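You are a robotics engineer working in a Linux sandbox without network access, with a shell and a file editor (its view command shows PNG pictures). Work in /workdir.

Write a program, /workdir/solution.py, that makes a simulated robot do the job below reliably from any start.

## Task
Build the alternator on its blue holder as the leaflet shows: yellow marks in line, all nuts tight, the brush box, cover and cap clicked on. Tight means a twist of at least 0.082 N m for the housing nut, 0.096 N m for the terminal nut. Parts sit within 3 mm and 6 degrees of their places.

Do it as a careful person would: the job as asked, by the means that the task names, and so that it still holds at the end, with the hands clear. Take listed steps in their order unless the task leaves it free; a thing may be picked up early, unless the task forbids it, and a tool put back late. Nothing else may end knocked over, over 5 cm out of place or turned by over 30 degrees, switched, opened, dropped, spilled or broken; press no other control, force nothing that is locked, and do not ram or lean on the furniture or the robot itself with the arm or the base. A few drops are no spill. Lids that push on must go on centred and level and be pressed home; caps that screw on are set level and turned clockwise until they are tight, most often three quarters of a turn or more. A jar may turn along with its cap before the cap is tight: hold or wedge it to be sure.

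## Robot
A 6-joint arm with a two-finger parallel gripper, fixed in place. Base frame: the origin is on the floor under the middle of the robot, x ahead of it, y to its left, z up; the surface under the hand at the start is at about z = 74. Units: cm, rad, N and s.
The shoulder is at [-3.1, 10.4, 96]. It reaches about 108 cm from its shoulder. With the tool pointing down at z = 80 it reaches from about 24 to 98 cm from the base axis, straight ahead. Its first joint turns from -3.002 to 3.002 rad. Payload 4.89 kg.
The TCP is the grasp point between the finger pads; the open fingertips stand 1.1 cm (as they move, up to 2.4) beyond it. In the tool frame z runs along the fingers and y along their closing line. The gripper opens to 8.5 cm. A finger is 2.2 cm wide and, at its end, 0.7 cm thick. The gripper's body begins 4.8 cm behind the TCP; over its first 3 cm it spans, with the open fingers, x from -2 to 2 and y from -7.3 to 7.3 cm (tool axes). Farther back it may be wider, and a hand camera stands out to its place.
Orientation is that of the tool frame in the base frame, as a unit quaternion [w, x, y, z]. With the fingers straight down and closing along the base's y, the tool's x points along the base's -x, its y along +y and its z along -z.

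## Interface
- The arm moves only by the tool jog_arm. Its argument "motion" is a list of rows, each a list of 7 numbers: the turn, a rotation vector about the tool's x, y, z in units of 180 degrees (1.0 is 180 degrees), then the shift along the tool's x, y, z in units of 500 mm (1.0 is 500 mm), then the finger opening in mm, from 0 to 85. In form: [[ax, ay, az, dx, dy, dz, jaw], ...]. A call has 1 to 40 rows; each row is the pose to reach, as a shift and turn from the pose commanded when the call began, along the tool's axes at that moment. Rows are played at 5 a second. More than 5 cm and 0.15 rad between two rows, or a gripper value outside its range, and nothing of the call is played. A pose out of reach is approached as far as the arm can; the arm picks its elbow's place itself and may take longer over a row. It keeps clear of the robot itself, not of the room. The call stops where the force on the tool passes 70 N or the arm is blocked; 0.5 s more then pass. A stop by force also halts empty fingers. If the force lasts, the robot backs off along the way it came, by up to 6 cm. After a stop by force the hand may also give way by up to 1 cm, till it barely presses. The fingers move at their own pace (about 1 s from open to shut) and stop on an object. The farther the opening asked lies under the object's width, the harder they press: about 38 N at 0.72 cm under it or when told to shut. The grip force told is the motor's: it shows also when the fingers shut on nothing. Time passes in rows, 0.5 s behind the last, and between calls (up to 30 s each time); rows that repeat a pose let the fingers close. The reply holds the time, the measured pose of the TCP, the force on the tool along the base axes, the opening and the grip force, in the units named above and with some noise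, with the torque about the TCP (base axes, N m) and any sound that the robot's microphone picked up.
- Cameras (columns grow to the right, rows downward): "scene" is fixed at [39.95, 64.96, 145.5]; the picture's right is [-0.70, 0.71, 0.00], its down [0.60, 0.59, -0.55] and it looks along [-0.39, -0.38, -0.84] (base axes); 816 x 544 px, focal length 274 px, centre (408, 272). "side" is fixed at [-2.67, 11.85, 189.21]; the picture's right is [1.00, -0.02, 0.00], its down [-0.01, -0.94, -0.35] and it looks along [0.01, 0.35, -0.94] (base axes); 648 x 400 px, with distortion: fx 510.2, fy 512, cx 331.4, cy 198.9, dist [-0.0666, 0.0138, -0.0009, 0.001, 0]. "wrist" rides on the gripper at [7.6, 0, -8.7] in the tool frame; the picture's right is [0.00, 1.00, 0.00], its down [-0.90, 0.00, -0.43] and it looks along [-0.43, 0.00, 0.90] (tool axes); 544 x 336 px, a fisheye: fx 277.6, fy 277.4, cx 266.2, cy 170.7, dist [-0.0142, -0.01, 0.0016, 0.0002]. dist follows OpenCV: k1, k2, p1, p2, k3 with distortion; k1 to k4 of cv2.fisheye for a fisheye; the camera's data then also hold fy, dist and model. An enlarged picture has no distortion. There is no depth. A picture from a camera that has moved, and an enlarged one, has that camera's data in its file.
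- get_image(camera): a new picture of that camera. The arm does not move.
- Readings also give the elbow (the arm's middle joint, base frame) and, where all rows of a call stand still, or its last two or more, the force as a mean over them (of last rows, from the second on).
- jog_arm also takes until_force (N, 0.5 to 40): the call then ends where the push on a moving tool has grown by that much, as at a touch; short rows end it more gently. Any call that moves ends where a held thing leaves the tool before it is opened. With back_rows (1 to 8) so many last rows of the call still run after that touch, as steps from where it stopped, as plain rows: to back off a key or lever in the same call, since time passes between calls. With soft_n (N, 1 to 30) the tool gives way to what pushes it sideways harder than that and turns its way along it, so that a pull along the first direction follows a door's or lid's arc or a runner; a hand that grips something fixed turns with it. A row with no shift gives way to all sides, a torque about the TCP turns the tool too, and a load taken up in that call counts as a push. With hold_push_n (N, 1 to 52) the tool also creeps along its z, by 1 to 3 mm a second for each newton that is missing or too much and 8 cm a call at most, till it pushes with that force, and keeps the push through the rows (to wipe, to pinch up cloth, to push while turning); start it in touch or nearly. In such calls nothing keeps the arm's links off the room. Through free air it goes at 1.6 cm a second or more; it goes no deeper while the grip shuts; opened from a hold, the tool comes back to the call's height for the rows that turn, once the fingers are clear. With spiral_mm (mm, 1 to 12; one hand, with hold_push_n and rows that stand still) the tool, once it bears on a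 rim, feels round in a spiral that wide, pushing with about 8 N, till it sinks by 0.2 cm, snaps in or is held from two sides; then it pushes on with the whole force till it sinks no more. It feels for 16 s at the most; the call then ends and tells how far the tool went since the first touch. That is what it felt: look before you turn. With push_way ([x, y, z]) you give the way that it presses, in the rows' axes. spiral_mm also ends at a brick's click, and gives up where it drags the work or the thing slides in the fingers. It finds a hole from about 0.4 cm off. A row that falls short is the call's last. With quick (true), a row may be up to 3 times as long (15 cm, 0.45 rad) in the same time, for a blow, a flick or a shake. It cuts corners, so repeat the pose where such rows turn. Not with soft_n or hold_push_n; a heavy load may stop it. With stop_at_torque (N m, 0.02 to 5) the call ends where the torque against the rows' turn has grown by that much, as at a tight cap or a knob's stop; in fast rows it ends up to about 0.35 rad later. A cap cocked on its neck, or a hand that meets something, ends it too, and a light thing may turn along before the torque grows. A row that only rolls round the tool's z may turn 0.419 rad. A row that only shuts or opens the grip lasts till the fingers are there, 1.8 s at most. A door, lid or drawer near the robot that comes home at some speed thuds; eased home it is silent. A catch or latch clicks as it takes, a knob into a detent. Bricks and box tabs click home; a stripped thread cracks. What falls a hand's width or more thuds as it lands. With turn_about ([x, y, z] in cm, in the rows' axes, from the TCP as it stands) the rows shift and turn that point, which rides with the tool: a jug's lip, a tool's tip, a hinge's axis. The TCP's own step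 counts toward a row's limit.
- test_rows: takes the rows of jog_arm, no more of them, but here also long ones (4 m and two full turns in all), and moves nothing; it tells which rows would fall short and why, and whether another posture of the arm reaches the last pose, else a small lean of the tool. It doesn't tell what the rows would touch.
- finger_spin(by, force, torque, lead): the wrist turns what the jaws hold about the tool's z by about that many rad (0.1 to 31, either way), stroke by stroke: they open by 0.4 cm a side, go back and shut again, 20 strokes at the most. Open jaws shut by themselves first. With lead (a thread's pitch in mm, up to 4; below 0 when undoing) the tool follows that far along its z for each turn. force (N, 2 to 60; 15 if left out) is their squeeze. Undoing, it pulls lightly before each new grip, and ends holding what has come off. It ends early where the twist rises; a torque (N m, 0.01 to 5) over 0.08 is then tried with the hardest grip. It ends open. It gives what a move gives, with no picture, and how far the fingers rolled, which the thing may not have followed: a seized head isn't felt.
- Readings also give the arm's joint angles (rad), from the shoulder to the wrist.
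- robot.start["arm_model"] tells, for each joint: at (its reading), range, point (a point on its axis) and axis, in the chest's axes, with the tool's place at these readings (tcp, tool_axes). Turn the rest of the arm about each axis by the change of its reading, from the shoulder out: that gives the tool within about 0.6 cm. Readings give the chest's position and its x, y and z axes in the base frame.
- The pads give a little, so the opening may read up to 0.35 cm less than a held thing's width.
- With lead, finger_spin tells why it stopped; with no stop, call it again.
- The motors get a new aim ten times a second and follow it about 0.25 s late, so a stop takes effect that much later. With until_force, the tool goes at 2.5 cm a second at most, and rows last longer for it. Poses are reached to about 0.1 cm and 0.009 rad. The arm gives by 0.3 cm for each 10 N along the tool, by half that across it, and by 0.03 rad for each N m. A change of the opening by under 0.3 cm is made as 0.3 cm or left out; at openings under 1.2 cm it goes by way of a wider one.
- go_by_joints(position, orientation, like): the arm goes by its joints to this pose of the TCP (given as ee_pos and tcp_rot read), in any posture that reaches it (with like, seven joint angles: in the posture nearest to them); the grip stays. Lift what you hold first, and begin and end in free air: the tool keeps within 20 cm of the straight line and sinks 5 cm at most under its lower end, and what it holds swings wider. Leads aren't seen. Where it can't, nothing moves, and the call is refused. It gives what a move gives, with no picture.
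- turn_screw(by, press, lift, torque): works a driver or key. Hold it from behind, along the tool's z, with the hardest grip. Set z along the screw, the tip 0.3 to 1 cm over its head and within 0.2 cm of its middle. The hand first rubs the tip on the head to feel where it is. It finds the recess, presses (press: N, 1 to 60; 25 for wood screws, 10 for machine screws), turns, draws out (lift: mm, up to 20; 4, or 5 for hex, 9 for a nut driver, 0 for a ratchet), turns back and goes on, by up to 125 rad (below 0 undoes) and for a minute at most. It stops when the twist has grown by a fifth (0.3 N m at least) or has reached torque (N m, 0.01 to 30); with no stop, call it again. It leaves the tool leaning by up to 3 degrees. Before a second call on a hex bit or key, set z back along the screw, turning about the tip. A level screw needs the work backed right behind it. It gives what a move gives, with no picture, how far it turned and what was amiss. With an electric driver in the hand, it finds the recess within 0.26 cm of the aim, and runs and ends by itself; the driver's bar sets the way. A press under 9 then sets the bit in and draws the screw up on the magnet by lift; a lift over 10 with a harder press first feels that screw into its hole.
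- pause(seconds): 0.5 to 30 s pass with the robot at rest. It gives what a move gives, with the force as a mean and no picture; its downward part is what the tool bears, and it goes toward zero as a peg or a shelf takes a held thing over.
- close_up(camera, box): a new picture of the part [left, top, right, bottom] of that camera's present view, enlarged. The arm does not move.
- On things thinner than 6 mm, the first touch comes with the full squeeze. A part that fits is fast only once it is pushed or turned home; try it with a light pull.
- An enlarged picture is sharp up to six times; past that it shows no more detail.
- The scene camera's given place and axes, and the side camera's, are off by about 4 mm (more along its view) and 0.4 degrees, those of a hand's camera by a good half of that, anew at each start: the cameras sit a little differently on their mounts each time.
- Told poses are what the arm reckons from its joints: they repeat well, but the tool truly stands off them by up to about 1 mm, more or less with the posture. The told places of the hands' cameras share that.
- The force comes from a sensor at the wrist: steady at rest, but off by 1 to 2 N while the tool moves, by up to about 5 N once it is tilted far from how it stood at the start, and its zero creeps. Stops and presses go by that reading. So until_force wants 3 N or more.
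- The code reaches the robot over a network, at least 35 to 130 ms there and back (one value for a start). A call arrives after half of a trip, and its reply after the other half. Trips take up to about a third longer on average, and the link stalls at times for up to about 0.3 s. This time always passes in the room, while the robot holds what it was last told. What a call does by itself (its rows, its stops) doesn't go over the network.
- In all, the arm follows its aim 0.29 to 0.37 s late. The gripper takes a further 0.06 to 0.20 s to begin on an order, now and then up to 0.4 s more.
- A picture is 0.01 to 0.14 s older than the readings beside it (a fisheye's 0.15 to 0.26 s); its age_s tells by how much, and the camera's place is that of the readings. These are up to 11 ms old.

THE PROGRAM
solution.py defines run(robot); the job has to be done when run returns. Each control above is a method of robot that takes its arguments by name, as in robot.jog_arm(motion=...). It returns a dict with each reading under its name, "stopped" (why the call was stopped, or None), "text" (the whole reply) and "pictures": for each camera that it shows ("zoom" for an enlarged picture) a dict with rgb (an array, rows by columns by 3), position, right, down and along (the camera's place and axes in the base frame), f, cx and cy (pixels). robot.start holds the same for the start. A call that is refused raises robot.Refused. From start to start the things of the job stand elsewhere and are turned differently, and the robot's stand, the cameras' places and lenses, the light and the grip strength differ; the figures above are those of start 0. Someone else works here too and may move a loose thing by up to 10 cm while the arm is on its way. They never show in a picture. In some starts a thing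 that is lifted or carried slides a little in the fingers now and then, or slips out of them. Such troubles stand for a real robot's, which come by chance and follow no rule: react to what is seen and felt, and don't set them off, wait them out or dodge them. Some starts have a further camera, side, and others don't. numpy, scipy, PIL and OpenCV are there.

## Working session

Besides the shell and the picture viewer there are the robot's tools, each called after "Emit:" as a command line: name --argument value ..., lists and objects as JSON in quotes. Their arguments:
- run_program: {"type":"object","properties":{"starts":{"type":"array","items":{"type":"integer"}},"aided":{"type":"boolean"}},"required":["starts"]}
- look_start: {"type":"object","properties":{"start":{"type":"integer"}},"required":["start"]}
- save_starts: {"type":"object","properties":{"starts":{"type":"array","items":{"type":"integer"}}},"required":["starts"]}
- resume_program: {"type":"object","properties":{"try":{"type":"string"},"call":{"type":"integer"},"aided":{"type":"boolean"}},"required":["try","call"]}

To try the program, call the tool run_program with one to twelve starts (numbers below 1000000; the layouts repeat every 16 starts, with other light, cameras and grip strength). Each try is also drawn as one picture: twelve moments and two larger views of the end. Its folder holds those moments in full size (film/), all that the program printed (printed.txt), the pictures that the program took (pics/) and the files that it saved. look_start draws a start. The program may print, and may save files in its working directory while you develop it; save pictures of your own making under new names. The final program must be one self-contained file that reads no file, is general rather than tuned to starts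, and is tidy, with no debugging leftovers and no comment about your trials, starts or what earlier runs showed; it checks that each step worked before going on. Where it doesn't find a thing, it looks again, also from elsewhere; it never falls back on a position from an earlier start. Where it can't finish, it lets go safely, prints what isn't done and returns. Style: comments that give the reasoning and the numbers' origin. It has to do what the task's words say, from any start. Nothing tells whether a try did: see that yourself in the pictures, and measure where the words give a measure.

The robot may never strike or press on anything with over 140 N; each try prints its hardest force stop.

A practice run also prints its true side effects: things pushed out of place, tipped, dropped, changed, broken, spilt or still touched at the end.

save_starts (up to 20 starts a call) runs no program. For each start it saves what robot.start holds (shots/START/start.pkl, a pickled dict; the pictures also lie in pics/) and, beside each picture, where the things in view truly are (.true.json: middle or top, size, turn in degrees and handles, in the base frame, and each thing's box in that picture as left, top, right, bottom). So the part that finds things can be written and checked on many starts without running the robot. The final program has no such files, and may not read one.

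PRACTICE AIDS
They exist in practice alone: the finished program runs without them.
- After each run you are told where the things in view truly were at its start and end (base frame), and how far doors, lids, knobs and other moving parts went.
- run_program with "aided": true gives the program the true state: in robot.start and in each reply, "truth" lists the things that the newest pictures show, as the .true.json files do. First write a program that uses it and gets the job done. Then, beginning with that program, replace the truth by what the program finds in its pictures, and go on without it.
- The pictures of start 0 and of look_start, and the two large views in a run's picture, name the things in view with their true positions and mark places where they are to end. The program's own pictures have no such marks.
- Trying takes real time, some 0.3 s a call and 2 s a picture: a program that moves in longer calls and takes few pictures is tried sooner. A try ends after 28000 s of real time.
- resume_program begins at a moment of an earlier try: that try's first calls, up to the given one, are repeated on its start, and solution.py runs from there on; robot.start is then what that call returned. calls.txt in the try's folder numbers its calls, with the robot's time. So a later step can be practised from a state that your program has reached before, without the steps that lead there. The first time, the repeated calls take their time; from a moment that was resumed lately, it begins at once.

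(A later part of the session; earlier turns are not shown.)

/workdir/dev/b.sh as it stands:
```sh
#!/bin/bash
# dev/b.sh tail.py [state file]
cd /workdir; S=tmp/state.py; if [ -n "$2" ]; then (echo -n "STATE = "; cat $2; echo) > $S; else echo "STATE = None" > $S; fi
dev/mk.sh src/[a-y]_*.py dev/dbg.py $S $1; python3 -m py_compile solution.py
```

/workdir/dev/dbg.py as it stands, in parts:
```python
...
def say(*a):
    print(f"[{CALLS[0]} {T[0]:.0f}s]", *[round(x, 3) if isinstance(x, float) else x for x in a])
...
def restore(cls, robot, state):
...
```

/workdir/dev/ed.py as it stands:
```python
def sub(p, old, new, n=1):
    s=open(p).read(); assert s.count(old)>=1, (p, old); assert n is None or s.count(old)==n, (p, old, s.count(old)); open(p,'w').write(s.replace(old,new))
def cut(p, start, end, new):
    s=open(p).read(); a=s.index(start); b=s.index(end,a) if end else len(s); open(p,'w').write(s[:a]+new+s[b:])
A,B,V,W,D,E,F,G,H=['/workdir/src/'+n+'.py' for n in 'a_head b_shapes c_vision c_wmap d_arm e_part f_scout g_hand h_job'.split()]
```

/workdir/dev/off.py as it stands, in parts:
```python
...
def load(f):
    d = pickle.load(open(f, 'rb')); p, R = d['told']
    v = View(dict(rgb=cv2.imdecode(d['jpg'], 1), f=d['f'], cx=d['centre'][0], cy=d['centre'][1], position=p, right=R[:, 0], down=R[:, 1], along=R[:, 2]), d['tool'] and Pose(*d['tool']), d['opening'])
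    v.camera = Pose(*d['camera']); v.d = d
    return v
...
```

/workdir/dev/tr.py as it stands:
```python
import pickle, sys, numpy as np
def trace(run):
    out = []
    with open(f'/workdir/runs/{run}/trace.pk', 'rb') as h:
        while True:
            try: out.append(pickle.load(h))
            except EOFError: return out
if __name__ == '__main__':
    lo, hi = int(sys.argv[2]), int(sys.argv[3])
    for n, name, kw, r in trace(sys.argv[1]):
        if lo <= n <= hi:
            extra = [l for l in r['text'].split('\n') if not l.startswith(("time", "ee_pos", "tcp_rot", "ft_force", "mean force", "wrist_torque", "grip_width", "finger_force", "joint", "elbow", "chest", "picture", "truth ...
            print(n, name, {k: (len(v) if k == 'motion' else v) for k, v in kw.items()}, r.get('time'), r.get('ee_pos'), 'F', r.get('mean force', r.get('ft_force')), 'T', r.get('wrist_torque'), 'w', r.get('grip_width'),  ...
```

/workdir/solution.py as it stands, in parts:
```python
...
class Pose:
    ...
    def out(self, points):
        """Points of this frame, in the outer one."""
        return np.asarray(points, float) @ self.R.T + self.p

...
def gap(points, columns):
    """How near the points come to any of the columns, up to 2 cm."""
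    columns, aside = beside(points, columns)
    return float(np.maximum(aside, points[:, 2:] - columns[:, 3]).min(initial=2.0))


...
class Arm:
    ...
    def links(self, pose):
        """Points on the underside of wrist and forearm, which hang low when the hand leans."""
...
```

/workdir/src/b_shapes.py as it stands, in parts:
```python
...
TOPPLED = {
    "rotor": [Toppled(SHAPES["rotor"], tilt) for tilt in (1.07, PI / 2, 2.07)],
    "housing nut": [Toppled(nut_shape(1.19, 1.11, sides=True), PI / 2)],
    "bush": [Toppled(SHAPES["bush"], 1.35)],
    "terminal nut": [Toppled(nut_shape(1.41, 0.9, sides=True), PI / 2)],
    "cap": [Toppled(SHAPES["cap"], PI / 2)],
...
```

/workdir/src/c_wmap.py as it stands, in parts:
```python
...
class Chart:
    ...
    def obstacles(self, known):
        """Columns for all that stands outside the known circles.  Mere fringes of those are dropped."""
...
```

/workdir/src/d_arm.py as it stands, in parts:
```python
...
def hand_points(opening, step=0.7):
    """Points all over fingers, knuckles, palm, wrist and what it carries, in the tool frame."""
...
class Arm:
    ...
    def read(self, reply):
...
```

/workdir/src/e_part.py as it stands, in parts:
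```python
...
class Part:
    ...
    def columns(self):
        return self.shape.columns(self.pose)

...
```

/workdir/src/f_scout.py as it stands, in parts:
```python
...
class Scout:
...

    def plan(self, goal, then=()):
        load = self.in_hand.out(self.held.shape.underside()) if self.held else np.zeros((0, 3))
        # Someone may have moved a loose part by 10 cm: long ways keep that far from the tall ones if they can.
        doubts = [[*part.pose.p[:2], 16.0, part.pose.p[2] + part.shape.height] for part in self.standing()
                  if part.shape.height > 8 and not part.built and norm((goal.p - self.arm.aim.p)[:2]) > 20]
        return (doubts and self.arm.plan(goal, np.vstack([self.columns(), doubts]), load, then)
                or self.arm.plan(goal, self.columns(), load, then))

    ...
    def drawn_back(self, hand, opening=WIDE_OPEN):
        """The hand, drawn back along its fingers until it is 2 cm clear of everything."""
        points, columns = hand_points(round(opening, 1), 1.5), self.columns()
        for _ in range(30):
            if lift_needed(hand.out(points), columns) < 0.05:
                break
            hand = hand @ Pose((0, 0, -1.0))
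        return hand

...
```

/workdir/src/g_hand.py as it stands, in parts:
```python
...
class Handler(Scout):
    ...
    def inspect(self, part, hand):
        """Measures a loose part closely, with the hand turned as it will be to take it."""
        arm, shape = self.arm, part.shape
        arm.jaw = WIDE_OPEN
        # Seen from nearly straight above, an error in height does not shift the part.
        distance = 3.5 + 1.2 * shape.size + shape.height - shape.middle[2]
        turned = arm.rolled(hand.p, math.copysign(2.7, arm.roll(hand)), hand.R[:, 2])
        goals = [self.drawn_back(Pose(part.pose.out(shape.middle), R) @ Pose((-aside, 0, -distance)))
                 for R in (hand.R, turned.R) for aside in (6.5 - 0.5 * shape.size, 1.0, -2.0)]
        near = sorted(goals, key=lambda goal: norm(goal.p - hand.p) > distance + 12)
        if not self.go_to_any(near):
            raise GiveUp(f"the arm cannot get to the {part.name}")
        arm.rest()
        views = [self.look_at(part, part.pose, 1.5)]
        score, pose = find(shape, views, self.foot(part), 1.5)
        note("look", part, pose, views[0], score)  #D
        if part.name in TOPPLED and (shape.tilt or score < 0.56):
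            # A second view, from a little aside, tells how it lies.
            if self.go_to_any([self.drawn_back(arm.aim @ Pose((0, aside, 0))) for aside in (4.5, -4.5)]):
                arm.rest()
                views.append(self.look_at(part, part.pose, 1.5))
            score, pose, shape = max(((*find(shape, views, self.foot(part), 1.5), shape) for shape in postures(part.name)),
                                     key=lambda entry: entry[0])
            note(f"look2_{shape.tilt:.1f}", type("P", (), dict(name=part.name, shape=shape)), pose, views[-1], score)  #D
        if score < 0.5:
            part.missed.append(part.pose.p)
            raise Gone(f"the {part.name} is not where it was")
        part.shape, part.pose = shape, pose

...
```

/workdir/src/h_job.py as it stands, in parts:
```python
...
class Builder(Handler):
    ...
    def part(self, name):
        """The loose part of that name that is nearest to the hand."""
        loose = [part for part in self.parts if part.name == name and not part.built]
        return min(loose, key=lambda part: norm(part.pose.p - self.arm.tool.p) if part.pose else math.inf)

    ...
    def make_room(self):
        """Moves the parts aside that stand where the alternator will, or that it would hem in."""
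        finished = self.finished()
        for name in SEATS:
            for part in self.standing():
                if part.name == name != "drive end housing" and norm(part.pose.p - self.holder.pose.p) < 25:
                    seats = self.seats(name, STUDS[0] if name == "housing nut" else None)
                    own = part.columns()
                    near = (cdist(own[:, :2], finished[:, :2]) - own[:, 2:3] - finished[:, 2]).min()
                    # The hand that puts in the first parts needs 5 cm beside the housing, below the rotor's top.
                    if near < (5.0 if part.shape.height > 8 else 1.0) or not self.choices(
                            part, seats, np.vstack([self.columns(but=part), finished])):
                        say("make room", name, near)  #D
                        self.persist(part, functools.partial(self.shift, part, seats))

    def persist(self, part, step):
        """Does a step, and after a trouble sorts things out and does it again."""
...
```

```bash
cd /workdir && cp -r src old/src_0420 && cat > tmp/e1.py <<'EOF'
exec(open('/workdir/dev/ed.py').read())
sub(F, '''    def plan(self, goal, then=()):
''', '''    def obstacles(self):
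        """The columns, and the bench itself as one more, which may be passed a little nearer."""
        return np.vstack([self.columns(), [0.0, 0.0, 200.0, self.bench - 0.5]])

    def plan(self, goal, then=()):
''')
sub(F, '''np.vstack([self.columns(), doubts]), load, then)
                or self.arm.plan(goal, self.columns(), load, then))''', '''np.vstack([self.obstacles(), doubts]), load, then)
                or self.arm.plan(goal, self.obstacles(), load, then))''')
sub(F, "hand_points(round(opening, 1), 1.5), self.columns()", "hand_points(round(opening, 1), 1.5), self.obstacles()")
sub(G, '''        if part.name in TOPPLED and (shape.tilt or score < 0.56):''', '''        # Upright, a small part's outline fits by 0.9 or more; the rotor's, with its claws, by about 0.65.
        if part.name in TOPPLED and (shape.tilt or score < (0.56 if part.name == "rotor" else 0.75)):''')
sub(H, '''                        say("make room", name, near)  #D
                        self.persist(part, functools.partial(self.shift, part, seats))
''', '''                        say("make room", name, near)  #D
                        self.persist(part, functools.partial(self.shift, part, seats))
''')
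EOF
python3 tmp/e1.py; grep -n "LAID\|GOT\|FAILED\|cover" runs/029_start1/printed.txt | head -30; python3 dev/tr.py 029_start1 200 420 | grep -i "force\b\|stopped\|blocked" | cut -c1-260 | head -30
```

```text
12:[241 384s] LAID bush
24:[282 434s] GOT bush
31:[305 467s] LAID cap
40:[349 510s] FAILED cap the cap would not go in
45:[367 537s] LAID housing nut
63:[421 610s] GOT housing nut
70:[441 644s] FAILED terminal nut the arm did not get through: out of reach
205 jog_arm {'motion': 8, 'until_force': 6.0} 331.9 [60.89, 19.62, 78.13] F [0.0, 0.1, -0.1] T [-0.01, 0.01, 0.01] w 3.28 j7 -0.15 
232 jog_arm {'motion': 8, 'until_force': 6.0} 369.0 [65.38, 24.08, 78.14] F [0.8, -0.5, 0.2] T [0.1, 0.13, 0.03] w 3.33 j7 -1.134 
261 jog_arm {'motion': 6, 'until_force': 6.0} 405.4 [52.9, 20.47, 78.29] F [0.6, 1.3, 0.5] T [-0.05, 0.12, -0.04] w 3.72 j7 1.403 
262 jog_arm {'motion': 4, 'until_force': 6.0} 406.9 [52.92, 20.47, 76.76] F [0.8, 0.9, 1.3] T [0.08, 0.18, -0.05] w 3.72 j7 1.403 
269 jog_arm {'motion': 11, 'until_force': 4.0} 418.3 [55.15, 16.92, 77.11] F [-0.2, -0.3, 0.2] T [0.04, -0.03, -0.06] w 2.04 j7 0.681 stopped in row 11: the force on the tool changed by as much as was asked; the commanded pose now lies on the row's line, as fa
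279 jog_arm {'motion': 8, 'until_force': 6.0} 430.5 [54.31, 18.11, 78.18] F [0.5, 0.8, 0.0] T [-0.11, 0.09, 0.03] w 3.33 j7 0.616 
288 jog_arm {'motion': 11, 'until_force': 4.0} 441.3 [54.8, 17.15, 78.16] F [-0.2, 0.5, 0.5] T [-0.07, -0.03, 0.02] w 2.07 j7 0.632 stopped in row 11: the force on the tool changed by as much as was asked; the commanded pose now lies on the row's line, as far 
297 jog_arm {'motion': 8, 'until_force': 6.0} 453.7 [62.53, 11.65, 76.92] F [-0.3, 0.5, 0.0] T [-0.06, -0.02, 0.01] w 2.69 j7 0.754 
316 jog_arm {'motion': 15} 479.8 [66.64, 7.49, 75.56] F [-5.06, -9.71, 55.63] T [0.05, 0.1, -0.12] w 8.51 j7 0.525 stops so far: 1, the hardest at 70 N | stopped in row 15: the force on the tool passed its limit at 70 N (the readings are from after the stop); 
322 jog_arm {'motion': 4} 484.9 [66.57, 7.38, 75.53] F [6.92, -14.93, 50.31] T [0.0, 0.07, -0.05] w 8.51 j7 0.522 stops so far: 2, the hardest at 70 N | stopped in row 4: the force on the tool passed its limit at 70 N (the readings are from after the stop); th
328 jog_arm {'motion': 4} 489.9 [66.61, 7.28, 75.53] F [-3.4, -3.19, 39.21] T [-0.07, 0.09, 0.07] w 8.51 j7 0.513 stops so far: 3, the hardest at 70 N | stopped in row 4: the force on the tool passed its limit at 70 N (the readings are from after the stop); th
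334 jog_arm {'motion': 4} 495.0 [66.61, 7.24, 75.52] F [0.23, -27.21, 69.63] T [-0.04, 0.04, -0.06] w 8.57 j7 0.517 stops so far: 4, the hardest at 70 N | stopped in row 4: the force on the tool passed its limit at 70 N (the readings are from after the stop); 
340 jog_arm {'motion': 4} 500.5 [66.65, 7.22, 75.52] F [-8.03, 4.33, 60.51] T [0.08, 0.01, -0.04] w 8.51 j7 0.504 stops so far: 5, the hardest at 75 N | stopped in row 4: the force on the tool passed its limit at 75 N (the readings are from after the stop); th
346 jog_arm {'motion': 4} 505.9 [66.6, 7.26, 75.52] F [-6.07, 5.29, 57.83] T [0.04, 0.04, -0.03] w 8.57 j7 0.508 stops so far: 6, the hardest at 77 N | stopped in row 4: the force on the tool passed its limit at 77 N (the readings are from after the stop); the
359 jog_arm {'motion': 8, 'until_force': 6.0} 521.6 [66.83, 26.45, 76.87] F [0.4, 0.6, 0.0] T [-0.07, 0.05, 0.02] w 2.24 j7 0.815 stops so far: 6, the hardest at 77 N
383 jog_arm {'motion': 8, 'until_force': 6.0} 556.7 [67.16, 27.08, 76.66] F [1.1, 0.4, -0.3] T [-0.02, 0.15, 0.01] w 3.05 j7 1.124 stops so far: 6, the hardest at 77 N
391 jog_arm {'motion': 11, 'until_force': 4.0} 569.5 [67.49, 25.66, 76.68] F [1.0, 0.4, 0.4] T [-0.02, 0.12, 0.01] w 1.37 j7 -0.473 stops so far: 6, the hardest at 77 N | stopped in row 10: the force on the tool changed by as much as was asked; the commanded p
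401 jog_arm {'motion': 6, 'until_force': 6.0} 581.8 [68.49, 26.58, 78.25] F [1.6, 1.2, 0.2] T [-0.05, 0.16, 0.07] w 3.05 j7 -0.267 stops so far: 6, the hardest at 77 N
402 jog_arm {'motion': 4, 'until_force': 6.0} 583.3 [68.5, 26.57, 76.77] F [1.3, 1.3, 1.0] T [0.0, 0.05, 0.1] w 3.05 j7 -0.267 stops so far: 6, the hardest at 77 N
409 jog_arm {'motion': 11, 'until_force': 4.0} 593.7 [68.55, 26.66, 76.52] F [-0.5, -0.6, 0.9] T [0.06, -0.03, -0.03] w 1.37 j7 -0.475 stops so far: 6, the hardest at 77 N | stopped in row 8: the force on the tool changed by as much as was asked; the commanded
418 jog_arm {'motion': 8, 'until_force': 6.0} 606.2 [70.28, 27.94, 76.84] F [-0.4, 0.1, -0.3] T [0.0, -0.05, 0.02] w 2.21 j7 -0.934 stops so far: 6, the hardest at 77 N
```

```bash
cd /workdir && cat tmp/u5.py; python3 dev/tr.py 029_start1 421 460 | cut -c1-230 | tail -16
```

```text
exec(open('/workdir/dev/off.py').read()); exec(open('/workdir/dev/dbg.py').read())
sys.path.insert(0,'/workdir/dev'); from tr import trace
class R:
    start=pickle.load(open('/workdir/shots/1/start.pkl','rb'))
w=restore(Builder,R,eval(open('/workdir/runs/025_start1/state_0200_stator.txt').read()))
for n,name,kw,r in trace('029_start1'):
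    if 313<=n<=330 and name=='jog_arm':
        w.arm.read(r); t=w.arm.tool; L=w.arm.links(t)
        print(n,t.p,'z',t.R[:,2],'x',t.R[:,0],'elbow',r['elbow'],L[-7]+5*UP,'j',r['joint angles'],'gap',round(gap(t.out(hand_points(8.5)),w.columns()),2),round(gap(L,w.columns()),2),t.out(hand_points(8.5))[:,2].min())
428 jog_arm {'motion': 3} 619.7 [67.57, 25.72, 80.33] F [0.2, 0.0, -0.6] T [0.04, 0.07, 0.0] w 2.24 j7 -0.937 stops so far: 6, the hardest at 77 N
429 jog_arm {'motion': 6} 621.6 [72.32, 32.45, 79.33] F [0.74, 0.89, -0.2] T [-0.02, 0.06, 0.03] w 8.51 j7 -0.524 stops so far: 6, the hardest at 77 N
430 pause {'seconds': 0.5} 622.7 [72.31, 32.44, 79.33] F [0.37, 0.16, -0.2] T [0.03, 0.06, 0.02] w 8.51 j7 -0.524 stops so far: 6, the hardest at 77 N
431 close_up {'camera': 'wrist', 'box': [220, 127, 311, 218]} None None F None T None w None j7 0 
432 jog_arm {'motion': 4} 625.2 [71.7, 31.67, 79.43] F [0.25, 0.54, 0.32] T [-0.04, 0.06, 0.01] w 2.44 j7 -0.571 stops so far: 6, the hardest at 77 N
433 jog_arm {'motion': 6, 'until_force': 6.0} 627.1 [71.7, 31.68, 76.94] F [0.4, 0.7, 0.5] T [-0.08, 0.04, 0.01] w 2.44 j7 -0.571 stops so far: 6, the hardest at 77 N
434 jog_arm {'motion': 2} 629.2 [71.71, 31.68, 76.96] F [0.35, 0.79, 0.54] T [-0.12, 0.05, 0.02] w 1.4 j7 -0.571 stops so far: 6, the hardest at 77 N
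435 close_up {'camera': 'wrist', 'box': [220, 168, 311, 259]} None None F None T None w None j7 0 
436 jog_arm {'motion': 4} 630.9 [71.69, 31.67, 79.52] F [-0.3, 1.1, -0.9] T [-0.13, -0.02, -0.01] w 1.4 j7 -0.578 stops so far: 6, the hardest at 77 N
437 jog_arm {'motion': 18} 635.2 [76.01, 30.0, 81.05] F [-0.07, 0.49, -0.13] T [-0.12, -0.01, 0.03] w 1.4 j7 1.196 stops so far: 6, the hardest at 77 N
438 jog_arm {'motion': 9} 637.9 [76.03, 29.91, 81.14] F [-0.8, 0.6, -0.5] T [0.02, -0.03, -0.08] w 1.4 j7 0.473 stops so far: 6, the hardest at 77 N
439 jog_arm {'motion': 6} 639.8 [75.92, 29.95, 77.02] F [-0.4, 0.3, -0.4] T [0.03, 0.0, -0.09] w 1.4 j7 0.473 stops so far: 6, the hardest at 77 N
440 jog_arm {'motion': 2} 641.3 [75.92, 29.95, 77.02] F [-0.48, 0.27, -0.2] T [0.01, 0.0, -0.08] w 2.44 j7 0.473 stops so far: 6, the hardest at 77 N
441 jog_arm {'motion': 21} 643.6 [81.12, 22.21, 81.22] F [-0.2, 0.6, -0.1] T [-0.01, 0.02, -0.03] w 2.44 j7 0.405 out of reach, approached as far as the arm can: row 8 (row 8: joint 3 at its end (1 is at the shoulder); short by 1.
442 jog_arm {'motion': 2} 644.9 [81.1, 22.22, 81.21] F [-0.37, 0.55, -0.05] T [0.01, 0.0, -0.06] w 3.05 j7 0.405 stops so far: 6, the hardest at 77 N
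443 jog_arm {'motion': 17} 645.8 [81.3, 21.7, 81.48] F [-1.1, 0.8, -0.1] T [-0.03, -0.07, -0.1] w 3.05 j7 0.405 out of reach, approached as far as the arm can: row 1 (row 1: joint 3 at its end (1 is at the shoulder); short by 0.8 
```

```bash
cd /workdir && cat > tmp/u6.py <<'EOF'
exec(open('/workdir/dev/off.py').read()); exec(open('/workdir/dev/dbg.py').read())
sys.path.insert(0,'/workdir/dev'); from tr import trace
class R:
    start=pickle.load(open('/workdir/shots/1/start.pkl','rb'))
w=restore(Builder,R,eval(open('/workdir/runs/025_start1/state_0200_stator.txt').read()))
c=w.part('cover').columns()
for n,name,kw,r in trace('029_start1'):
    if name=='jog_arm':
        w.arm.read(r); t=w.arm.tool; L=w.arm.links(t)
        g=gap(t.out(hand_points(round(w.arm.opening,1))),c); gl=gap(L,c)
        if min(g,gl)<0.8: print(n,t.p,'z',t.R[:,2],round(g,2),round(gl,2))
EOF
python3 tmp/u6.py; dev/b.sh dev/r0.py; wc -l solution.py
```

```text
365 [67.65 25.69 77.27] z [-0.446  0.714 -0.54 ] -0.69 2.0
366 [67.68 25.7  77.28] z [-0.441  0.717 -0.54 ] -0.67 2.0
439 [75.92 29.95 77.02] z [-0.525  0.769 -0.366] -0.32 2.0
440 [75.92 29.95 77.02] z [-0.525  0.769 -0.366] -0.4 2.0
2158 solution.py
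```

Emit:
run_program --starts '[4,5,6,7]' --aided true

```text
start 4: the program ran to its end; ended at 315 s after 202 calls; force stops 0; side effects: none; picture: runs/030_start4/film.png
truly, at the start (base frame, cm): drive end housing middle [26.3, 56.8, 78.9], turned -110.0 degrees; large bearing middle [35.9, 30.0, 74.5], turned 34.0 degrees; wound stator middle [8.5, 66.7, 76.2], turned 21.0 degrees; small rotor middle [43.3, 39.0, 80.9], turned 39.0 degrees; small bearing middle [34.1, 48.3, 74.4], turned 125.0 degrees; bearing sleeve middle [28.0, 40.4, 74.5], turned 32.0 degrees; slip ring housing middle [34.9, 86.1, 79.0], turned 154.0 degrees; small rectifier middle [64.6, 39.7, 75.0], turned -37.0 degrees; blue regulator middle [41.9, 21.6, 75.0], turned 125.0 degrees; terminal bush middle [33.4, 34.5, 75.2], turned 37.0 degrees; housing nut middle [72.1, 23.1, 74.5], turned 40.0 degrees; housing nut middle [50.7, 58.2, 74.5], turned 101.0 degrees; housing nut middle [51.7, 27.4, 74.5], turned 124.0 degrees; housing nut middle [58.9, 31.9, 74.5], turned 165.0 degrees; brush box middle [56.7, 14.4, 75.0], turned -92.0 degrees; end cover middle [82.9, 33.9, 76.3], turned -21.0 degrees
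truly, at the end (base frame, cm): drive end housing middle [45.6, 48.8, 82.5], turned -45.0 degrees; large bearing middle [45.3, 49.0, 79.6], turned -156.0 degrees; wound stator middle [8.5, 66.7, 76.2], turned 21.0 degrees; small rotor middle [12.9, 41.8, 80.9], turned 72.0 degrees; small bearing middle [12.8, 54.5, 74.4], turned 148.0 degrees; bearing sleeve middle [28.0, 40.4, 74.5], turned 32.0 degrees; slip ring housing middle [34.9, 86.1, 79.0], turned 154.0 degrees; small rectifier middle [64.6, 39.7, 75.0], turned -37.0 degrees; blue regulator middle [41.9, 21.6, 75.0], turned 125.0 degrees; terminal bush middle [33.4, 34.5, 75.2], turned 37.0 degrees; housing nut middle [72.1, 23.1, 74.5], turned 40.0 degrees; housing nut middle [44.6, 31.3, 74.5], turned 89.0 degrees; housing nut middle [51.7, 27.4, 74.5], turned 124.0 degrees; housing nut middle [58.9, 31.9, 74.5], turned 165.0 degrees; brush box middle [56.7, 14.4, 75.0], turned -92.0 degrees; end cover middle [82.9, 33.9, 76.3], turned -21.0 degrees
7 142s] look small bearing [34.116 48.382 74.027] -0.0 tilt 0.000 sup 0.89 
[82 150s] gripped small bearing 2.76 [ 0.11  0.13 -0.4 ] [-0.012 -0.037  0.006] lean -0.2
[83 150s] grip small bearing [34.131 48.387 74.014] -2.876 tilt 0.002 sup 1.00 d=[ 0.018 -0.001  0.01 ] r=[ 0.    -0.001 -0.004]
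[88 157s] hand small bearing [12.863 54.562 77.083] -2.475 tilt 0.003 sup 0.95 d=[0. 0. 0.] r=[0. 0. 0.]
[90 161s] set down small bearing [12.802 54.533 74.047] -0.044
[92 164s] make room housing nut 4.699
[97 170s] look housing nut [50.732 58.25  74.079] 0.732 tilt 0.000 sup 0.97 
[100 177s] gripped housing nut 1.2 [-0.18 -0.3  -0.25] [ 0.028  0.02  -0.009] lean 0.0
[101 177s] grip housing nut [50.747 58.285 74.065] 1.789 tilt 0.000 sup 0.96 d=[ 0.022 -0.03   0.013] r=[ 0.   -0.   -0.01]
[106 183s] hand housing nut [44.685 31.347 77.016] 1.556 tilt 0.002 sup 0.95 d=[0. 0. 0.] r=[0. 0. 0.]
[108 187s] set down housing nut [44.695 31.299 74.047] 0.029
[115 197s] look drive end housing [26.445 57.166 74.025] -1.922 tilt 0.000 sup 0.94 
[118 206s] gripped drive end housing 4.47 [-0.08 -0.23  0.19] [ 0.005  0.014 -0.036] lean 0.0
[119 206s] grip drive end housing [26.411 57.198 74.055] -1.921 tilt 0.000 sup 0.96 d=[-0.018  0.042 -0.03 ] r=[ 0.    -0.    -0.002]
[123 213s] hand drive end housing [45.519 48.983 81.577] -0.785 tilt 0.001 sup 0.91 d=[0. 0. 0.] r=[0. 0. 0.]
[125 218s] lowered depth 0.031 tips 4.178 F [-0.2 -0.4 -2.5] T [ 0.07 -0.01 -0.01] w 4.47 stopped in row 12: the force o 
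[133 227s] CONFIRM drive end housing [-0.023  0.044  3.588] off [0.015 0.047 0.038] tilt 0.001 yaw 0.002 sup [0.909 0.907 0.907 0.908]
Done: drive end housing.
[139 233s] look large bearing [35.977 30.081 73.999] 0.0 tilt 0.000 sup 0.92 
[143 240s] gripped large bearing 3.48 [-0.18 -0.52 -0.02] [-0.047 -0.031  0.019] lean 0.0
[144 240s] grip large bearing [35.936 30.083 74.   ] 1.832 tilt 0.002 sup 0.94 d=[-0.013  0.039 -0.002] r=[ 0.001 -0.001  0.001]
Trying again: the arm did not get through: stopped in row 13: the held thing left the tool; the commanded pose is now the measured one.
[153 252s] search large bearing 0.0 None
[161 263s] search large bearing 0.0 None
[180 286s] search large bearing 0.0 None
[199 309s] search large bearing 0.0 None
Stopped, as the large bearing was not found.  Not done: slip ring housing, cover, stator, rectifier, rotor, regulator, bush, brush box, large bearing, sleeve, small bearing, housing nut, housing nut, housing nut, housing nut, cap, terminal nut.

start 5: the program ran to its end; ended at 1406 s after 784 calls; force stops 0; side effects: none; picture: runs/030_start5/film.png
truly, at the start (base frame, cm): drive end housing middle [25.7, 49.1, 78.9], turned -112.0 degrees; large bearing middle [40.1, 43.5, 74.5], turned 120.0 degrees; wound stator middle [16.0, 65.5, 76.2], turned -136.0 degrees; small rotor middle [33.1, 66.3, 80.9], turned -34.0 degrees; small bearing middle [49.9, 35.7, 74.4], turned -69.0 degrees; bearing sleeve middle [46.4, 69.3, 74.5], turned -126.0 degrees; slip ring housing middle [23.9, 91.6, 79.0], turned 107.0 degrees; small rectifier middle [58.7, 44.7, 75.0], turned -36.0 degrees; blue regulator middle [64.4, 26.0, 75.0], turned 162.0 degrees; terminal bush middle [76.2, 52.8, 75.2], turned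 -62.0 degrees; housing nut middle [52.0, 40.7, 74.5], turned -141.0 degrees; housing nut middle [64.9, 50.7, 74.5], turned -14.0 degrees; housing nut middle [53.7, 31.3, 74.5], turned -29.0 degrees; housing nut middle [62.8, 54.3, 74.5], turned -51.0 degrees; brush box middle [42.1, 28.4, 75.0], turned 137.0 degrees; end cover middle [85.2, 48.2, 76.3], turned -36.0 degrees
truly, at the end (base frame, cm): drive end housing middle [45.6, 55.8, 82.5], turned -45.0 degrees; large bearing middle [45.4, 56.0, 78.6], turned 121.0 degrees; wound stator middle [45.4, 56.0, 81.8], turned -151.0 degrees; small rotor middle [45.4, 56.0, 81.9], turned -33.0 degrees; small bearing middle [45.4, 56.0, 85.0], turned -48.0 degrees; bearing sleeve middle [45.4, 56.0, 85.0], turned -114.0 degrees; slip ring housing middle [45.4, 56.0, 87.5], turned -45.0 degrees; small rectifier middle [46.3, 57.0, 87.1], turned -45.0 degrees; blue regulator middle [42.9, 53.4, 87.1], turned 135.0 degrees; terminal bush middle [46.9, 52.8, 89.2], turned -83.0 degrees; housing nut middle [51.5, 56.0, 86.6], turned 105.0 degrees; housing nut middle [45.4, 62.1, 86.6], turned 86.0 degrees; housing nut middle [46.1, 49.9, 86.6], turned -69.0 degrees; housing nut middle [39.3, 56.7, 86.6], turned 100.0 degrees; brush box middle [44.9, 55.6, 88.2], turned -46.0 degrees; end cover middle [45.4, 56.0, 88.4], turned -45.0 degrees
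rip terminal nut [70.175 48.23  73.965] -0.563 tilt 0.000 sup 0.97 d=[0.022 0.049 0.017] r=[-0.     0.    -0.007]
[709 1266s] hand terminal nut [46.82  52.814 95.176] 1.789 tilt 0.003 sup 0.95 d=[0. 0. 0.] r=[0. 0. 0.]
[711 1267s] stud stud [46.764 52.694 92.437] -0.0 tilt 0.000 sup 0.99 d=[-0.031 -0.054  0.   ] r=[ 0. -0. -0.]
[713 1271s] lowered depth 0.810 tips 17.535 F [-3.1  0.3  0.3] T [-0.08 -0.4   0.03] w 1.4 stopped in row 9: the force on 
[714 1274s]   stroke 5.29 z 16.934 w 1.4 F [-1.5 -0.2  3.5] T 0.05  
[716 1284s]   stroke 5.24 z 16.830 w 1.4 F [-2.2 -3.3 -0.2] T 0.05  
[718 1293s]   stroke 5.24 z 16.726 w 1.4 F [-1.5 -3.7 -0.6] T 0.05  
[720 1302s]   stroke 5.23 z 16.622 w 1.4 F [-1.6 -3.2 -0.2] T 0.04  
[722 1311s]   stroke 5.23 z 16.518 w 1.4 F [-1.9 -2.7 -0.7] T 0.04  
[724 1319s]   stroke 5.24 z 16.413 w 1.4 F [-1.1 -3.   0.4] T 0.06  
[726 1327s]   stroke 5.25 z 16.309 w 1.4 F [-2.4 -2.4 -0.2] T 0.03  
[728 1334s]   stroke 0.99 z 16.289 w 1.4 F [-2.9  2.1 -1. ] T 0.0 stopped in row 5: the torque grew by the 
[736 1343s] CONFIRM terminal nut [ 3.235 -1.355 16.344] off [-0.062  0.066  0.05 ] tilt 0.009 yaw 0.020 sup [0.637 0.791 0.511 0.496]
[744 1356s]   stroke 0.19 z 16.296 w 1.4 F [-2.   1.1 -0.4] T 0.14  
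[745 1356s]   stroke 0.08 z 16.294 w 1.4 F [-1.5  1.   0. ] T 0.22  
[746 1357s]   stroke 0.05 z 16.293 w 1.44 F [-2.3  1.  -1.2] T 0.23  
[746 1357s] tight terminal nut 0.047 [0.    0.093 0.173 0.183] 0.336
[754 1366s] CONFIRM terminal nut [ 3.283 -1.321 16.387] off [-0.004  0.057  0.089] tilt 0.003 yaw 0.033 sup [0.685 0.72  0.549 0.517]
Done: terminal nut.
[758 1372s] look cap [69.78  33.698 73.947] 0.0 tilt 0.000 sup 0.95 
[761 1378s] gripped cap 1.48 [-2.23  1.72  0.39] [-0.04   0.052 -0.024] lean 0.0
[762 1378s] grip cap [69.821 33.777 73.943] 2.618 tilt 0.002 sup 0.93 d=[-0.004 -0.089  0.004] r=[ 0.    -0.002  0.   ]
[766 1385s] hand cap [46.809 52.672 95.389] 1.978 tilt 0.003 sup 0.87 d=[0. 0. 0.] r=[0. 0. 0.]
[768 1386s] stud stud [46.775 52.724 92.437] -0.0 tilt 0.000 sup 0.88 d=[-0.021 -0.023  0.   ] r=[ 0. -0. -0.]
[770 1390s] SOUND heard: snap
[770 1390s] lowered depth 0.142 tips 17.947 F [-1.6  0.2 -2.4] T [-0.18 -0.39  0.07] w 1.48 stopped in row 7: the force on snap
[771 1392s] pressed depth 0.102 tips 17.907 F [-4.87 -1.88 16.84] T [-0.29 -0.24  0.06] w 1.48  
[780 1402s] CONFIRM cap [ 3.294 -1.289 17.465] off [0.018 0.041 0.04 ] tilt 0.004 yaw -0.000 sup [0.57  0.557 0.567 0.371]
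Done: cap.
The alternator is built.

start 6: the program ran to its end; ended at 221 s after 102 calls; force stops 0; side effects: none; picture: runs/030_start6/film.png
truly, at the start (base frame, cm): drive end housing middle [20.9, 56.2, 78.9], turned 122.0 degrees; large bearing middle [60.4, 30.1, 74.5], turned -85.0 degrees; wound stator middle [12.6, 77.4, 76.2], turned 174.0 degrees; small rotor middle [47.7, 63.5, 80.9], turned -44.0 degrees; small bearing middle [74.3, 27.9, 74.4], turned 131.0 degrees; bearing sleeve middle [58.1, 13.1, 74.5], turned 154.0 degrees; slip ring housing middle [38.1, 88.4, 79.0], turned 87.0 degrees; small rectifier middle [67.6, 43.3, 75.0], turned 53.0 degrees; blue regulator middle [49.6, 26.8, 75.0], turned -50.0 degrees; terminal bush middle [64.2, 23.6, 75.2], turned 141.0 degrees; housing nut middle [39.6, 32.8, 74.5], turned -46.0 degrees; housing nut middle [59.7, 57.3, 74.5], turned 1.0 degrees; housing nut middle [33.9, 32.9, 74.5], turned -127.0 degrees; housing nut middle [35.6, 51.2, 74.5], turned -53.0 degrees; brush box middle [38.8, 43.4, 75.0], turned -85.0 degrees; end cover middle [85.9, 29.9, 76.3], turned 129.0 degrees
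truly, at the end (base frame, cm): drive end housing middle [20.9, 56.2, 78.9], turned 122.0 degrees; large bearing middle [60.4, 30.1, 74.5], turned -85.0 degrees; wound stator middle [12.6, 77.4, 76.2], turned 174.0 degrees; small rotor middle [55.6, 59.8, 77.8], turned -93.0 degrees; small bearing middle [74.3, 27.9, 74.4], turned 131.0 degrees; bearing sleeve middle [58.1, 13.1, 74.5], turned 154.0 degrees; slip ring housing middle [38.1, 88.4, 79.0], turned 87.0 degrees; small rectifier middle [67.6, 43.3, 75.0], turned 53.0 degrees; blue regulator middle [49.6, 26.8, 75.0], turned -50.0 degrees; terminal bush middle [64.2, 23.6, 75.2], turned 141.0 degrees; housing nut middle [39.6, 32.8, 74.5], turned -46.0 degrees; housing nut middle [59.7, 57.3, 74.5], turned 1.0 degrees; housing nut middle [33.9, 32.9, 74.5], turned -127.0 degrees; housing nut middle [35.6, 51.2, 74.5], turned -53.0 degrees; brush box middle [38.8, 43.4, 75.0], turned -85.0 degrees; end cover middle [85.9, 29.9, 76.3], turned 129.0 degrees
[3 6s] holder holder [48.644 52.465 73.901] -0.781 tilt 0.000 sup 0.90 
[22 28s] missing []
[38 70s] calibrated [np.float64(0.901), np.float64(0.771)] [48.978 52.425 74.066] -0.787 [-0.07   0.031 -0.3  ] [-0.004 -0.004  0.006]
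[38 70s] missing []
[39 82s] make room rotor 0.463
[42 87s] look rotor [47.827 62.497 74.085] -0.0 tilt 0.000 sup 0.29 
[45 90s] look2_0.0 rotor [47.824 62.497 74.046] 0.0 tilt 0.000 sup 0.16 
Trying again: the rotor is not where it was.
[49 98s] search rotor 1.571 (array([55.777, 59.714, 74.051]), 3.0990900231675127)
[52 109s] look rotor [55.798 59.719 74.036] 3.094 tilt 0.000 sup 0.32 
[55 112s] look2_1.6 rotor [55.835 59.932 74.034] 3.138 tilt 0.000 sup 0.33 
Trying again: the rotor is not where it was.
[59 120s] search rotor 1.571 (array([55.762, 59.519, 74.052]), 3.130364034807261)
[62 134s] look rotor [55.802 59.72  74.032] 3.093 tilt 0.000 sup 0.33 
[65 137s] look2_1.6 rotor [55.849 60.438 74.07 ] -3.06 tilt 0.000 sup 0.33 
Trying again: the rotor is not where it was.
[69 145s] search rotor 1.571 (array([55.752, 59.512, 74.052]), 3.129499733539412)
[72 155s] look rotor [55.773 59.739 74.031] 3.093 tilt 0.000 sup 0.32 
[75 158s] look2_1.6 rotor [55.852 60.435 74.065] -3.06 tilt 0.000 sup 0.34 
Trying again: the rotor is not where it was.
[79 166s] search rotor 1.571 (array([55.742, 59.504, 74.054]), 3.1331792984644533)
[82 177s] look rotor [55.793 59.734 74.034] 3.092 tilt 0.000 sup 0.30 
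[85 180s] look2_1.6 rotor [55.863 60.299 74.072] -3.084 tilt 0.000 sup 0.33 
Trying again: the rotor is not where it was.
[89 188s] search rotor 1.571 (array([55.738, 58.988, 74.06 ]), 3.019145369852476)
[92 199s] look rotor [55.784 59.738 74.038] 3.093 tilt 0.000 sup 0.30 
[95 203s] look2_1.6 rotor [55.778 59.739 74.01 ] 3.093 tilt 0.000 sup 0.32 
Trying again: the rotor is not where it was.
[99 210s] search rotor 1.571 (array([55.8  , 59.896, 74.054]), 3.0497980165536824)
Stopped, as the rotor would not go in.  Not done: slip ring housing, drive end housing, cover, stator, rectifier, rotor, regulator, bush, brush box, large bearing, sleeve, small bearing, housing nut, housing nut, housing nut, housing nut, cap, terminal nut.

start 7: the program ran to its end; ended at 1476 s after 807 calls; force stops 0; side effects: none; picture: runs/030_start7/film.png
truly, at the start (base frame, cm): drive end housing middle [39.9, 41.2, 78.9], turned -139.0 degrees; large bearing middle [59.9, 30.3, 74.5], turned -156.0 degrees; wound stator middle [30.5, 73.7, 76.2], turned -25.0 degrees; small rotor middle [57.7, 53.3, 80.9], turned -96.0 degrees; small bearing middle [70.0, 22.7, 74.4], turned -44.0 degrees; bearing sleeve middle [77.0, 24.9, 74.5], turned 55.0 degrees; slip ring housing middle [34.9, 58.1, 79.0], turned -38.0 degrees; small rectifier middle [72.3, 38.5, 75.0], turned 153.0 degrees; blue regulator middle [84.4, 24.6, 75.0], turned -38.0 degrees; terminal bush middle [61.6, 9.0, 75.2], turned 177.0 degrees; housing nut middle [80.7, 28.2, 74.5], turned 114.0 degrees; housing nut middle [48.0, 23.5, 74.5], turned -12.0 degrees; housing nut middle [65.1, 18.9, 74.5], turned -165.0 degrees; housing nut middle [69.2, 49.6, 74.5], turned 50.0 degrees; brush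 box middle [62.7, 0.5, 75.0], turned 81.0 degrees; end cover middle [95.5, 31.0, 76.3], turned 64.0 degrees
truly, at the end (base frame, cm): drive end housing middle [56.2, 45.2, 82.5], turned -45.0 degrees; large bearing middle [56.0, 45.4, 78.6], turned -142.0 degrees; wound stator middle [56.0, 45.4, 81.8], turned -54.0 degrees; small rotor middle [56.0, 45.4, 81.9], turned -89.0 degrees; small bearing middle [56.0, 45.4, 85.0], turned -13.0 degrees; bearing sleeve middle [56.0, 45.4, 85.0], turned 99.0 degrees; slip ring housing middle [56.0, 45.4, 87.5], turned -45.0 degrees; small rectifier middle [56.9, 46.4, 87.1], turned -45.0 degrees; blue regulator middle [53.4, 42.9, 87.1], turned -45.0 degrees; terminal bush middle [57.4, 42.2, 89.2], turned -145.0 degrees; housing nut middle [49.9, 46.1, 86.6], turned -42.0 degrees; housing nut middle [56.0, 51.5, 86.6], turned 7.0 degrees; housing nut middle [56.8, 39.3, 86.6], turned 169.0 degrees; housing nut middle [62.1, 45.4, 86.6], turned 95.0 degrees; brush box middle [55.5, 44.9, 88.2], turned -44.0 degrees; end cover middle [56.0, 45.4, 88.4], turned -45.0 degrees
5 0.066 0.003] r=[ 0.001  0.001 -0.005]
[731 1329s] hand terminal nut [57.428 42.138 95.133] 1.567 tilt 0.002 sup 0.94 d=[0. 0. 0.] r=[0. 0. 0.]
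[733 1330s] stud stud [57.418 42.073 92.437] 0.0 tilt 0.000 sup 1.00 d=[ 0.004 -0.02   0.   ] r=[-0. -0.  0.]
[735 1334s] lowered depth 0.837 tips 17.475 F [ 0.2 -0.3  1.7] T [0.06 0.05 0.02] w 1.39 stopped in row 9: the force on 
[736 1338s]   stroke 5.30 z 16.961 w 1.39 F [0.  0.  4.4] T 0.04  
[738 1347s]   stroke 5.24 z 16.857 w 1.39 F [ 0.6 -0.2  1.2] T 0.02  
[740 1356s]   stroke 5.23 z 16.753 w 1.39 F [ 0.4 -0.4 -1.2] T -0.01  
[742 1365s]   stroke 5.24 z 16.648 w 1.39 F [ 0.6 -0.3  1.3] T 0.02  
[744 1374s]   stroke 5.23 z 16.544 w 1.39 F [-0.1 -0.4  3.4] T 0.0  
[746 1384s]   stroke 5.24 z 16.440 w 1.39 F [ 0.2 -0.6  1.6] T -0.01  
[748 1393s]   stroke 5.24 z 16.336 w 1.39 F [-0.1 -0.1  1. ] T 0.02  
[750 1400s]   stroke 1.01 z 16.316 w 1.39 F [ 0.6 -0.1  0.9] T -0.01 stopped in row 5: the torque grew by the 
[758 1409s] CONFIRM terminal nut [ 3.306 -1.339 16.45 ] off [0.005 0.012 0.131] tilt 0.001 yaw 0.019 sup [0.862 0.861 0.498 0.599]
[766 1423s]   stroke 0.20 z 16.403 w 1.39 F [ 0.5 -0.7  1.4] T 0.19  
[767 1424s]   stroke 0.05 z 16.402 w 1.39 F [ 0.2 -0.3  1.8] T 0.18  
[768 1425s]   stroke 0.05 z 16.401 w 1.39 F [ 0.4 -0.1  1.7] T 0.24  
[769 1426s]   stroke 0.05 z 16.400 w 1.39 F [ 0.  -0.7  1.4] T 0.23  
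[769 1426s] tight terminal nut 0.023 [0.    0.167 0.157 0.217 0.207] 0.349
[777 1435s] CONFIRM terminal nut [ 3.292 -1.333 16.405] off [-0.001  0.026  0.002] tilt 0.003 yaw 0.004 sup [0.741 0.749 0.521 0.579]
Done: terminal nut.
[781 1441s] look cap [65.606 34.493 73.956] -0.0 tilt 0.000 sup 0.96 
[784 1447s] gripped cap 1.5 [ 0.51 -0.19  1.61] [ 0.004 -0.043  0.018] lean 0.0
[785 1447s] grip cap [65.582 34.45  73.934] 2.619 tilt 0.002 sup 0.81 d=[0.001 0.049 0.022] r=[-0.001 -0.002 -0.001]
[789 1453s] hand cap [57.392 42.138 95.37 ] 1.978 tilt 0.003 sup 0.86 d=[0. 0. 0.] r=[0. 0. 0.]
[791 1454s] stud stud [57.437 42.072 92.437] 0.0 tilt 0.000 sup 0.86 d=[ 0.024 -0.022  0.   ] r=[ 0. -0.  0.]
[793 1458s] SOUND heard: snap
[793 1458s] lowered depth 0.143 tips 17.987 F [-1.4  0.2 -0.2] T [-0.01  0.01  0.02] w 1.5 stopped in row 7: the force on snap
[794 1460s] pressed depth -0.047 tips 17.797 F [-3.4  -1.6  16.61] T [-0.04  0.14  0.01] w 1.5  
[803 1472s] CONFIRM cap [ 3.304 -1.317 17.538] off [0.003 0.03  0.115] tilt 0.003 yaw 0.000 sup [0.818 0.827 0.826 0.444]
Done: cap.
The alternator is built.
```

```bash
cd /workdir; cat dev/js.py; ls runs/030_start6 | head -40; python3 dev/tr.py 030_start4 143 150 | cut -c1-330; head -20 runs/030_start4/printed.txt
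```

```text
import sys,glob,cv2,numpy as np,os
# dev/js.py run cols size pattern... : contact sheet of the v*.jpg files of a run
run=sorted(glob.glob(f'/workdir/runs/{int(sys.argv[1]):03d}_*'))[0]; cols,size=int(sys.argv[2]),int(sys.argv[3])
fs=sorted({f for p in (sys.argv[4:] or ['']) for f in glob.glob(f'{run}/v*{p}*.jpg')})
ims=[]
for f in fs:
    im=cv2.imread(f); im=cv2.resize(im,(size,size*im.shape[0]//im.shape[1]),interpolation=cv2.INTER_AREA); im=np.pad(im,((0,max(0,size-im.shape[0])),(0,0),(0,0)))[:size]
    cv2.putText(im,os.path.basename(f)[1:-4],(3,14),0,0.45,(0,255,255),1); ims.append(im)
while len(ims)%cols: ims.append(np.zeros_like(ims[0]))
cv2.imwrite('/workdir/tmp/s.png',np.vstack([np.hstack(ims[i:i+cols]) for i in range(0,len(ims),cols)])); print(len(fs))
calls.txt
film
film.png
pics
printed.txt
s0022_00.pk
s0022_01.pk
s0022_02.pk
s0022_03.pk
s0022_04.pk
s0022_05.pk
s0022_06.pk
s0022_07.pk
s0022_08.pk
s0022_09.pk
s0022_10.pk
s0022_11.pk
s0049_00.pk
s0049_01.pk
s0059_00.pk
s0059_01.pk
s0069_00.pk
s0069_01.pk
s0079_00.pk
s0079_01.pk
s0089_00.pk
s0089_01.pk
s0099_00.pk
s0099_01.pk
solution.py
state_0039_survey.txt
trace.pk
v0003_holder_holder.jpg
v0003_holder_holder.pk
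v0042_look_rotor.jpg
v0042_look_rotor.pk
v0045_look2_0.0_rotor.jpg
v0045_look2_0.0_rotor.pk
v0052_look_rotor.jpg
v0052_look_rotor.pk
143 jog_arm {'motion': 2} 240.3 [35.93, 30.05, 76.79] F [-0.18, -0.52, -0.02] T [0.1, 0.02, 0.0] w 3.48 j7 -1.365 
144 close_up {'camera': 'wrist', 'box': [214, 173, 313, 273]} None None F None T None w None j7 0 
145 jog_arm {'motion': 4} 242.0 [35.96, 30.12, 79.26] F [-0.2, -0.5, -1.5] T [0.09, -0.02, 0.01] w 3.48 j7 -1.363 
146 test_rows {'motion': 12} None None F None T None w None j7 0 every row is in reach
147 jog_arm {'motion': 13} 245.2 [45.52, 49.01, 83.93] F [0.4, -0.2, -0.6] T [0.06, 0.05, 0.0] w 2.67 j7 -1.682 stopped in row 13: the held thing left the tool; the commanded pose is now the measured one
148 pause {'seconds': 1.0} 246.8 [45.5, 49.01, 83.96] F [-0.05, -0.48, -0.4] T [0.07, 0.0, -0.02] w 2.67 j7 -1.682 
149 jog_arm {'motion': 2} 248.3 [45.5, 49.01, 83.97] F [-0.07, -0.46, -0.44] T [0.09, 0.01, -0.02] w 4.68 j7 -1.682 
150 jog_arm {'motion': 1} 249.3 [45.47, 48.98, 85.41] F [-0.6, -0.3, -0.7] T [0.05, -0.07, 0.0] w 4.68 j7 -1.682 
[2 4s] holder holder [45.346 48.979 73.909] -0.782 tilt 0.000 sup 0.89 
[20 26s] missing []
[35 69s] calibrated [np.float64(0.927), np.float64(0.797)] [45.411 48.989 74.046] -0.779 [-0.04   0.052 -0.289] [ 0.001  0.001 -0.004]
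[35 69s] missing []
[36 81s] make room rotor 0.169
[39 85s] look rotor [43.322 39.089 74.18 ] 0.0 tilt 0.000 sup 0.74 
[42 93s] gripped rotor 1.2 [-0.14 -0.29  0.46] [ 0.038 -0.039  0.01 ] lean 0.0
[43 93s] grip rotor [43.312 39.097 74.066] 2.88 tilt 0.002 sup 0.66 d=[-0.013 -0.006  0.114] r=[-0.001 -0.001 -0.   ]
[46 99s] SOUND heard: thud
Trying again: the arm did not get through: stopped in row 17: the held thing left the tool; the commanded pose is now the measured one.
[53 109s] search rotor 0.0 (array([13.025, 41.968, 73.936]), 6.36541662669309e-23)
[58 116s] look rotor [12.799 42.063 74.175] -0.0 tilt 0.000 sup 0.68 
[62 124s] gripped rotor 1.2 [ 0.24 -0.24  0.26] [-0.069 -0.013  0.046] lean 0.0
[63 124s] grip rotor [12.801 42.068 74.077] 2.356 tilt 0.001 sup 0.76 d=[-0.002 -0.005  0.098] r=[ 0.    -0.001 -0.   ]
[68 129s] hand rotor [12.821 41.754 77.016] 2.356 tilt 0.001 sup 0.75 d=[0. 0. 0.] r=[0. 0. 0.]
[70 133s] set down rotor [12.842 41.805 74.047] 0.04
[72 136s] make room small bearing 3.298
[77 142s] look small bearing [34.116 48.382 74.027] -0.0 tilt 0.000 sup 0.89 
[82 150s] gripped small bearing 2.76 [ 0.11  0.13 -0.4 ] [-0.012 -0.037  0.006] lean -0.2
[83 150s] grip small bearing [34.131 48.387 74.014] -2.876 tilt 0.002 sup 1.00 d=[ 0.018 -0.001  0.01 ] r=[ 0.    -0.001 -0.004]
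```

View /workdir/runs/030_start6/film.png

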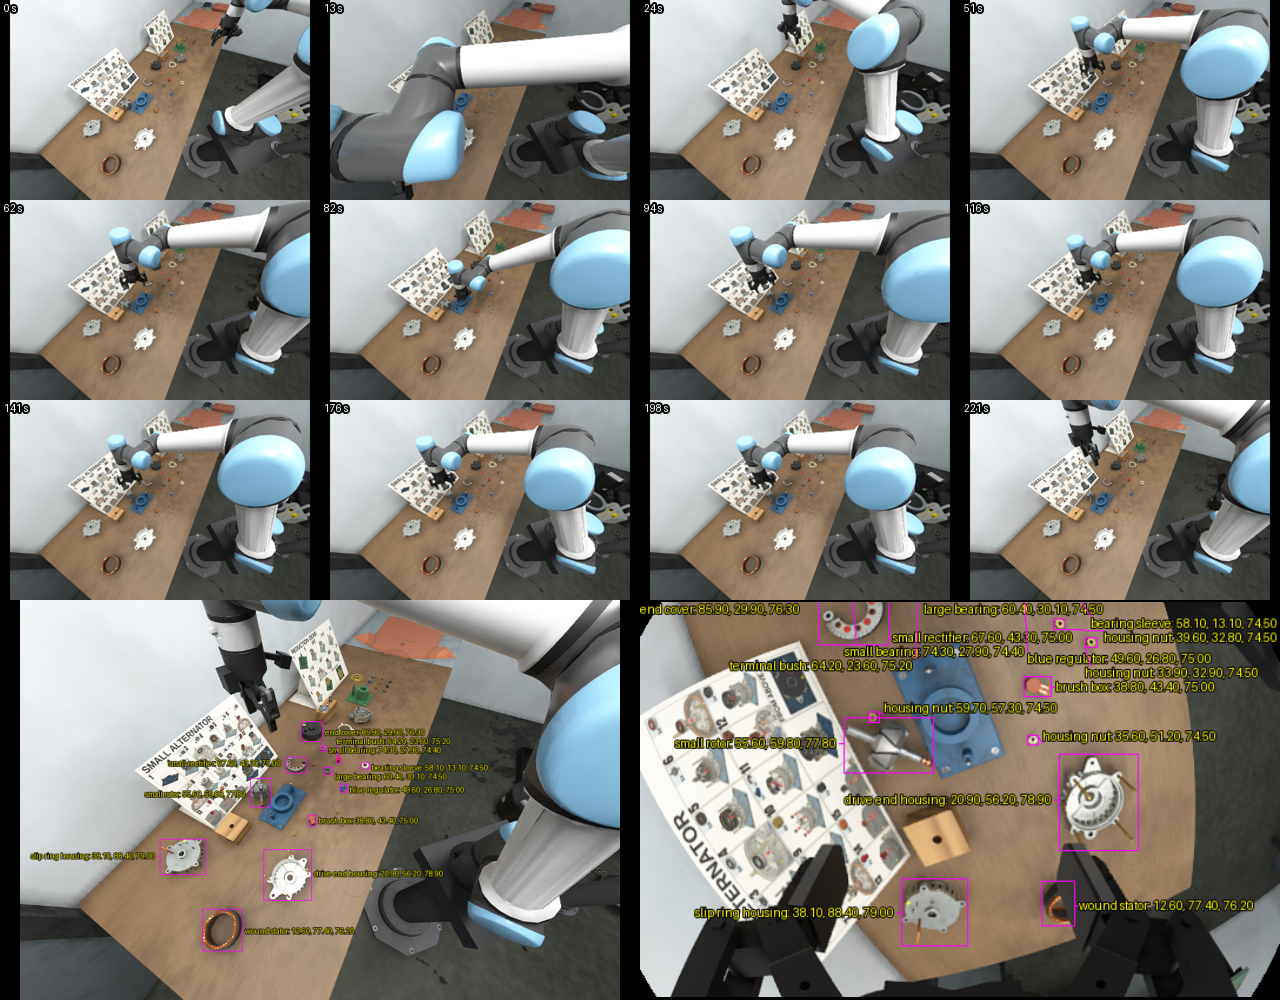

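```bash
cd /workdir && sed -i "s#^run=sorted.*#run=sorted(glob.glob('/workdir/runs/'+(sys.argv[1] if '_' in sys.argv[1] else f'{int(sys.argv[1]):03d}_*')))[0]; cols,size=int(sys.argv[2]),int(sys.argv[3])#" dev/js.py && python3 dev/js.py 030_start6 3 480 0042 0052 0055
```

```text
3
```

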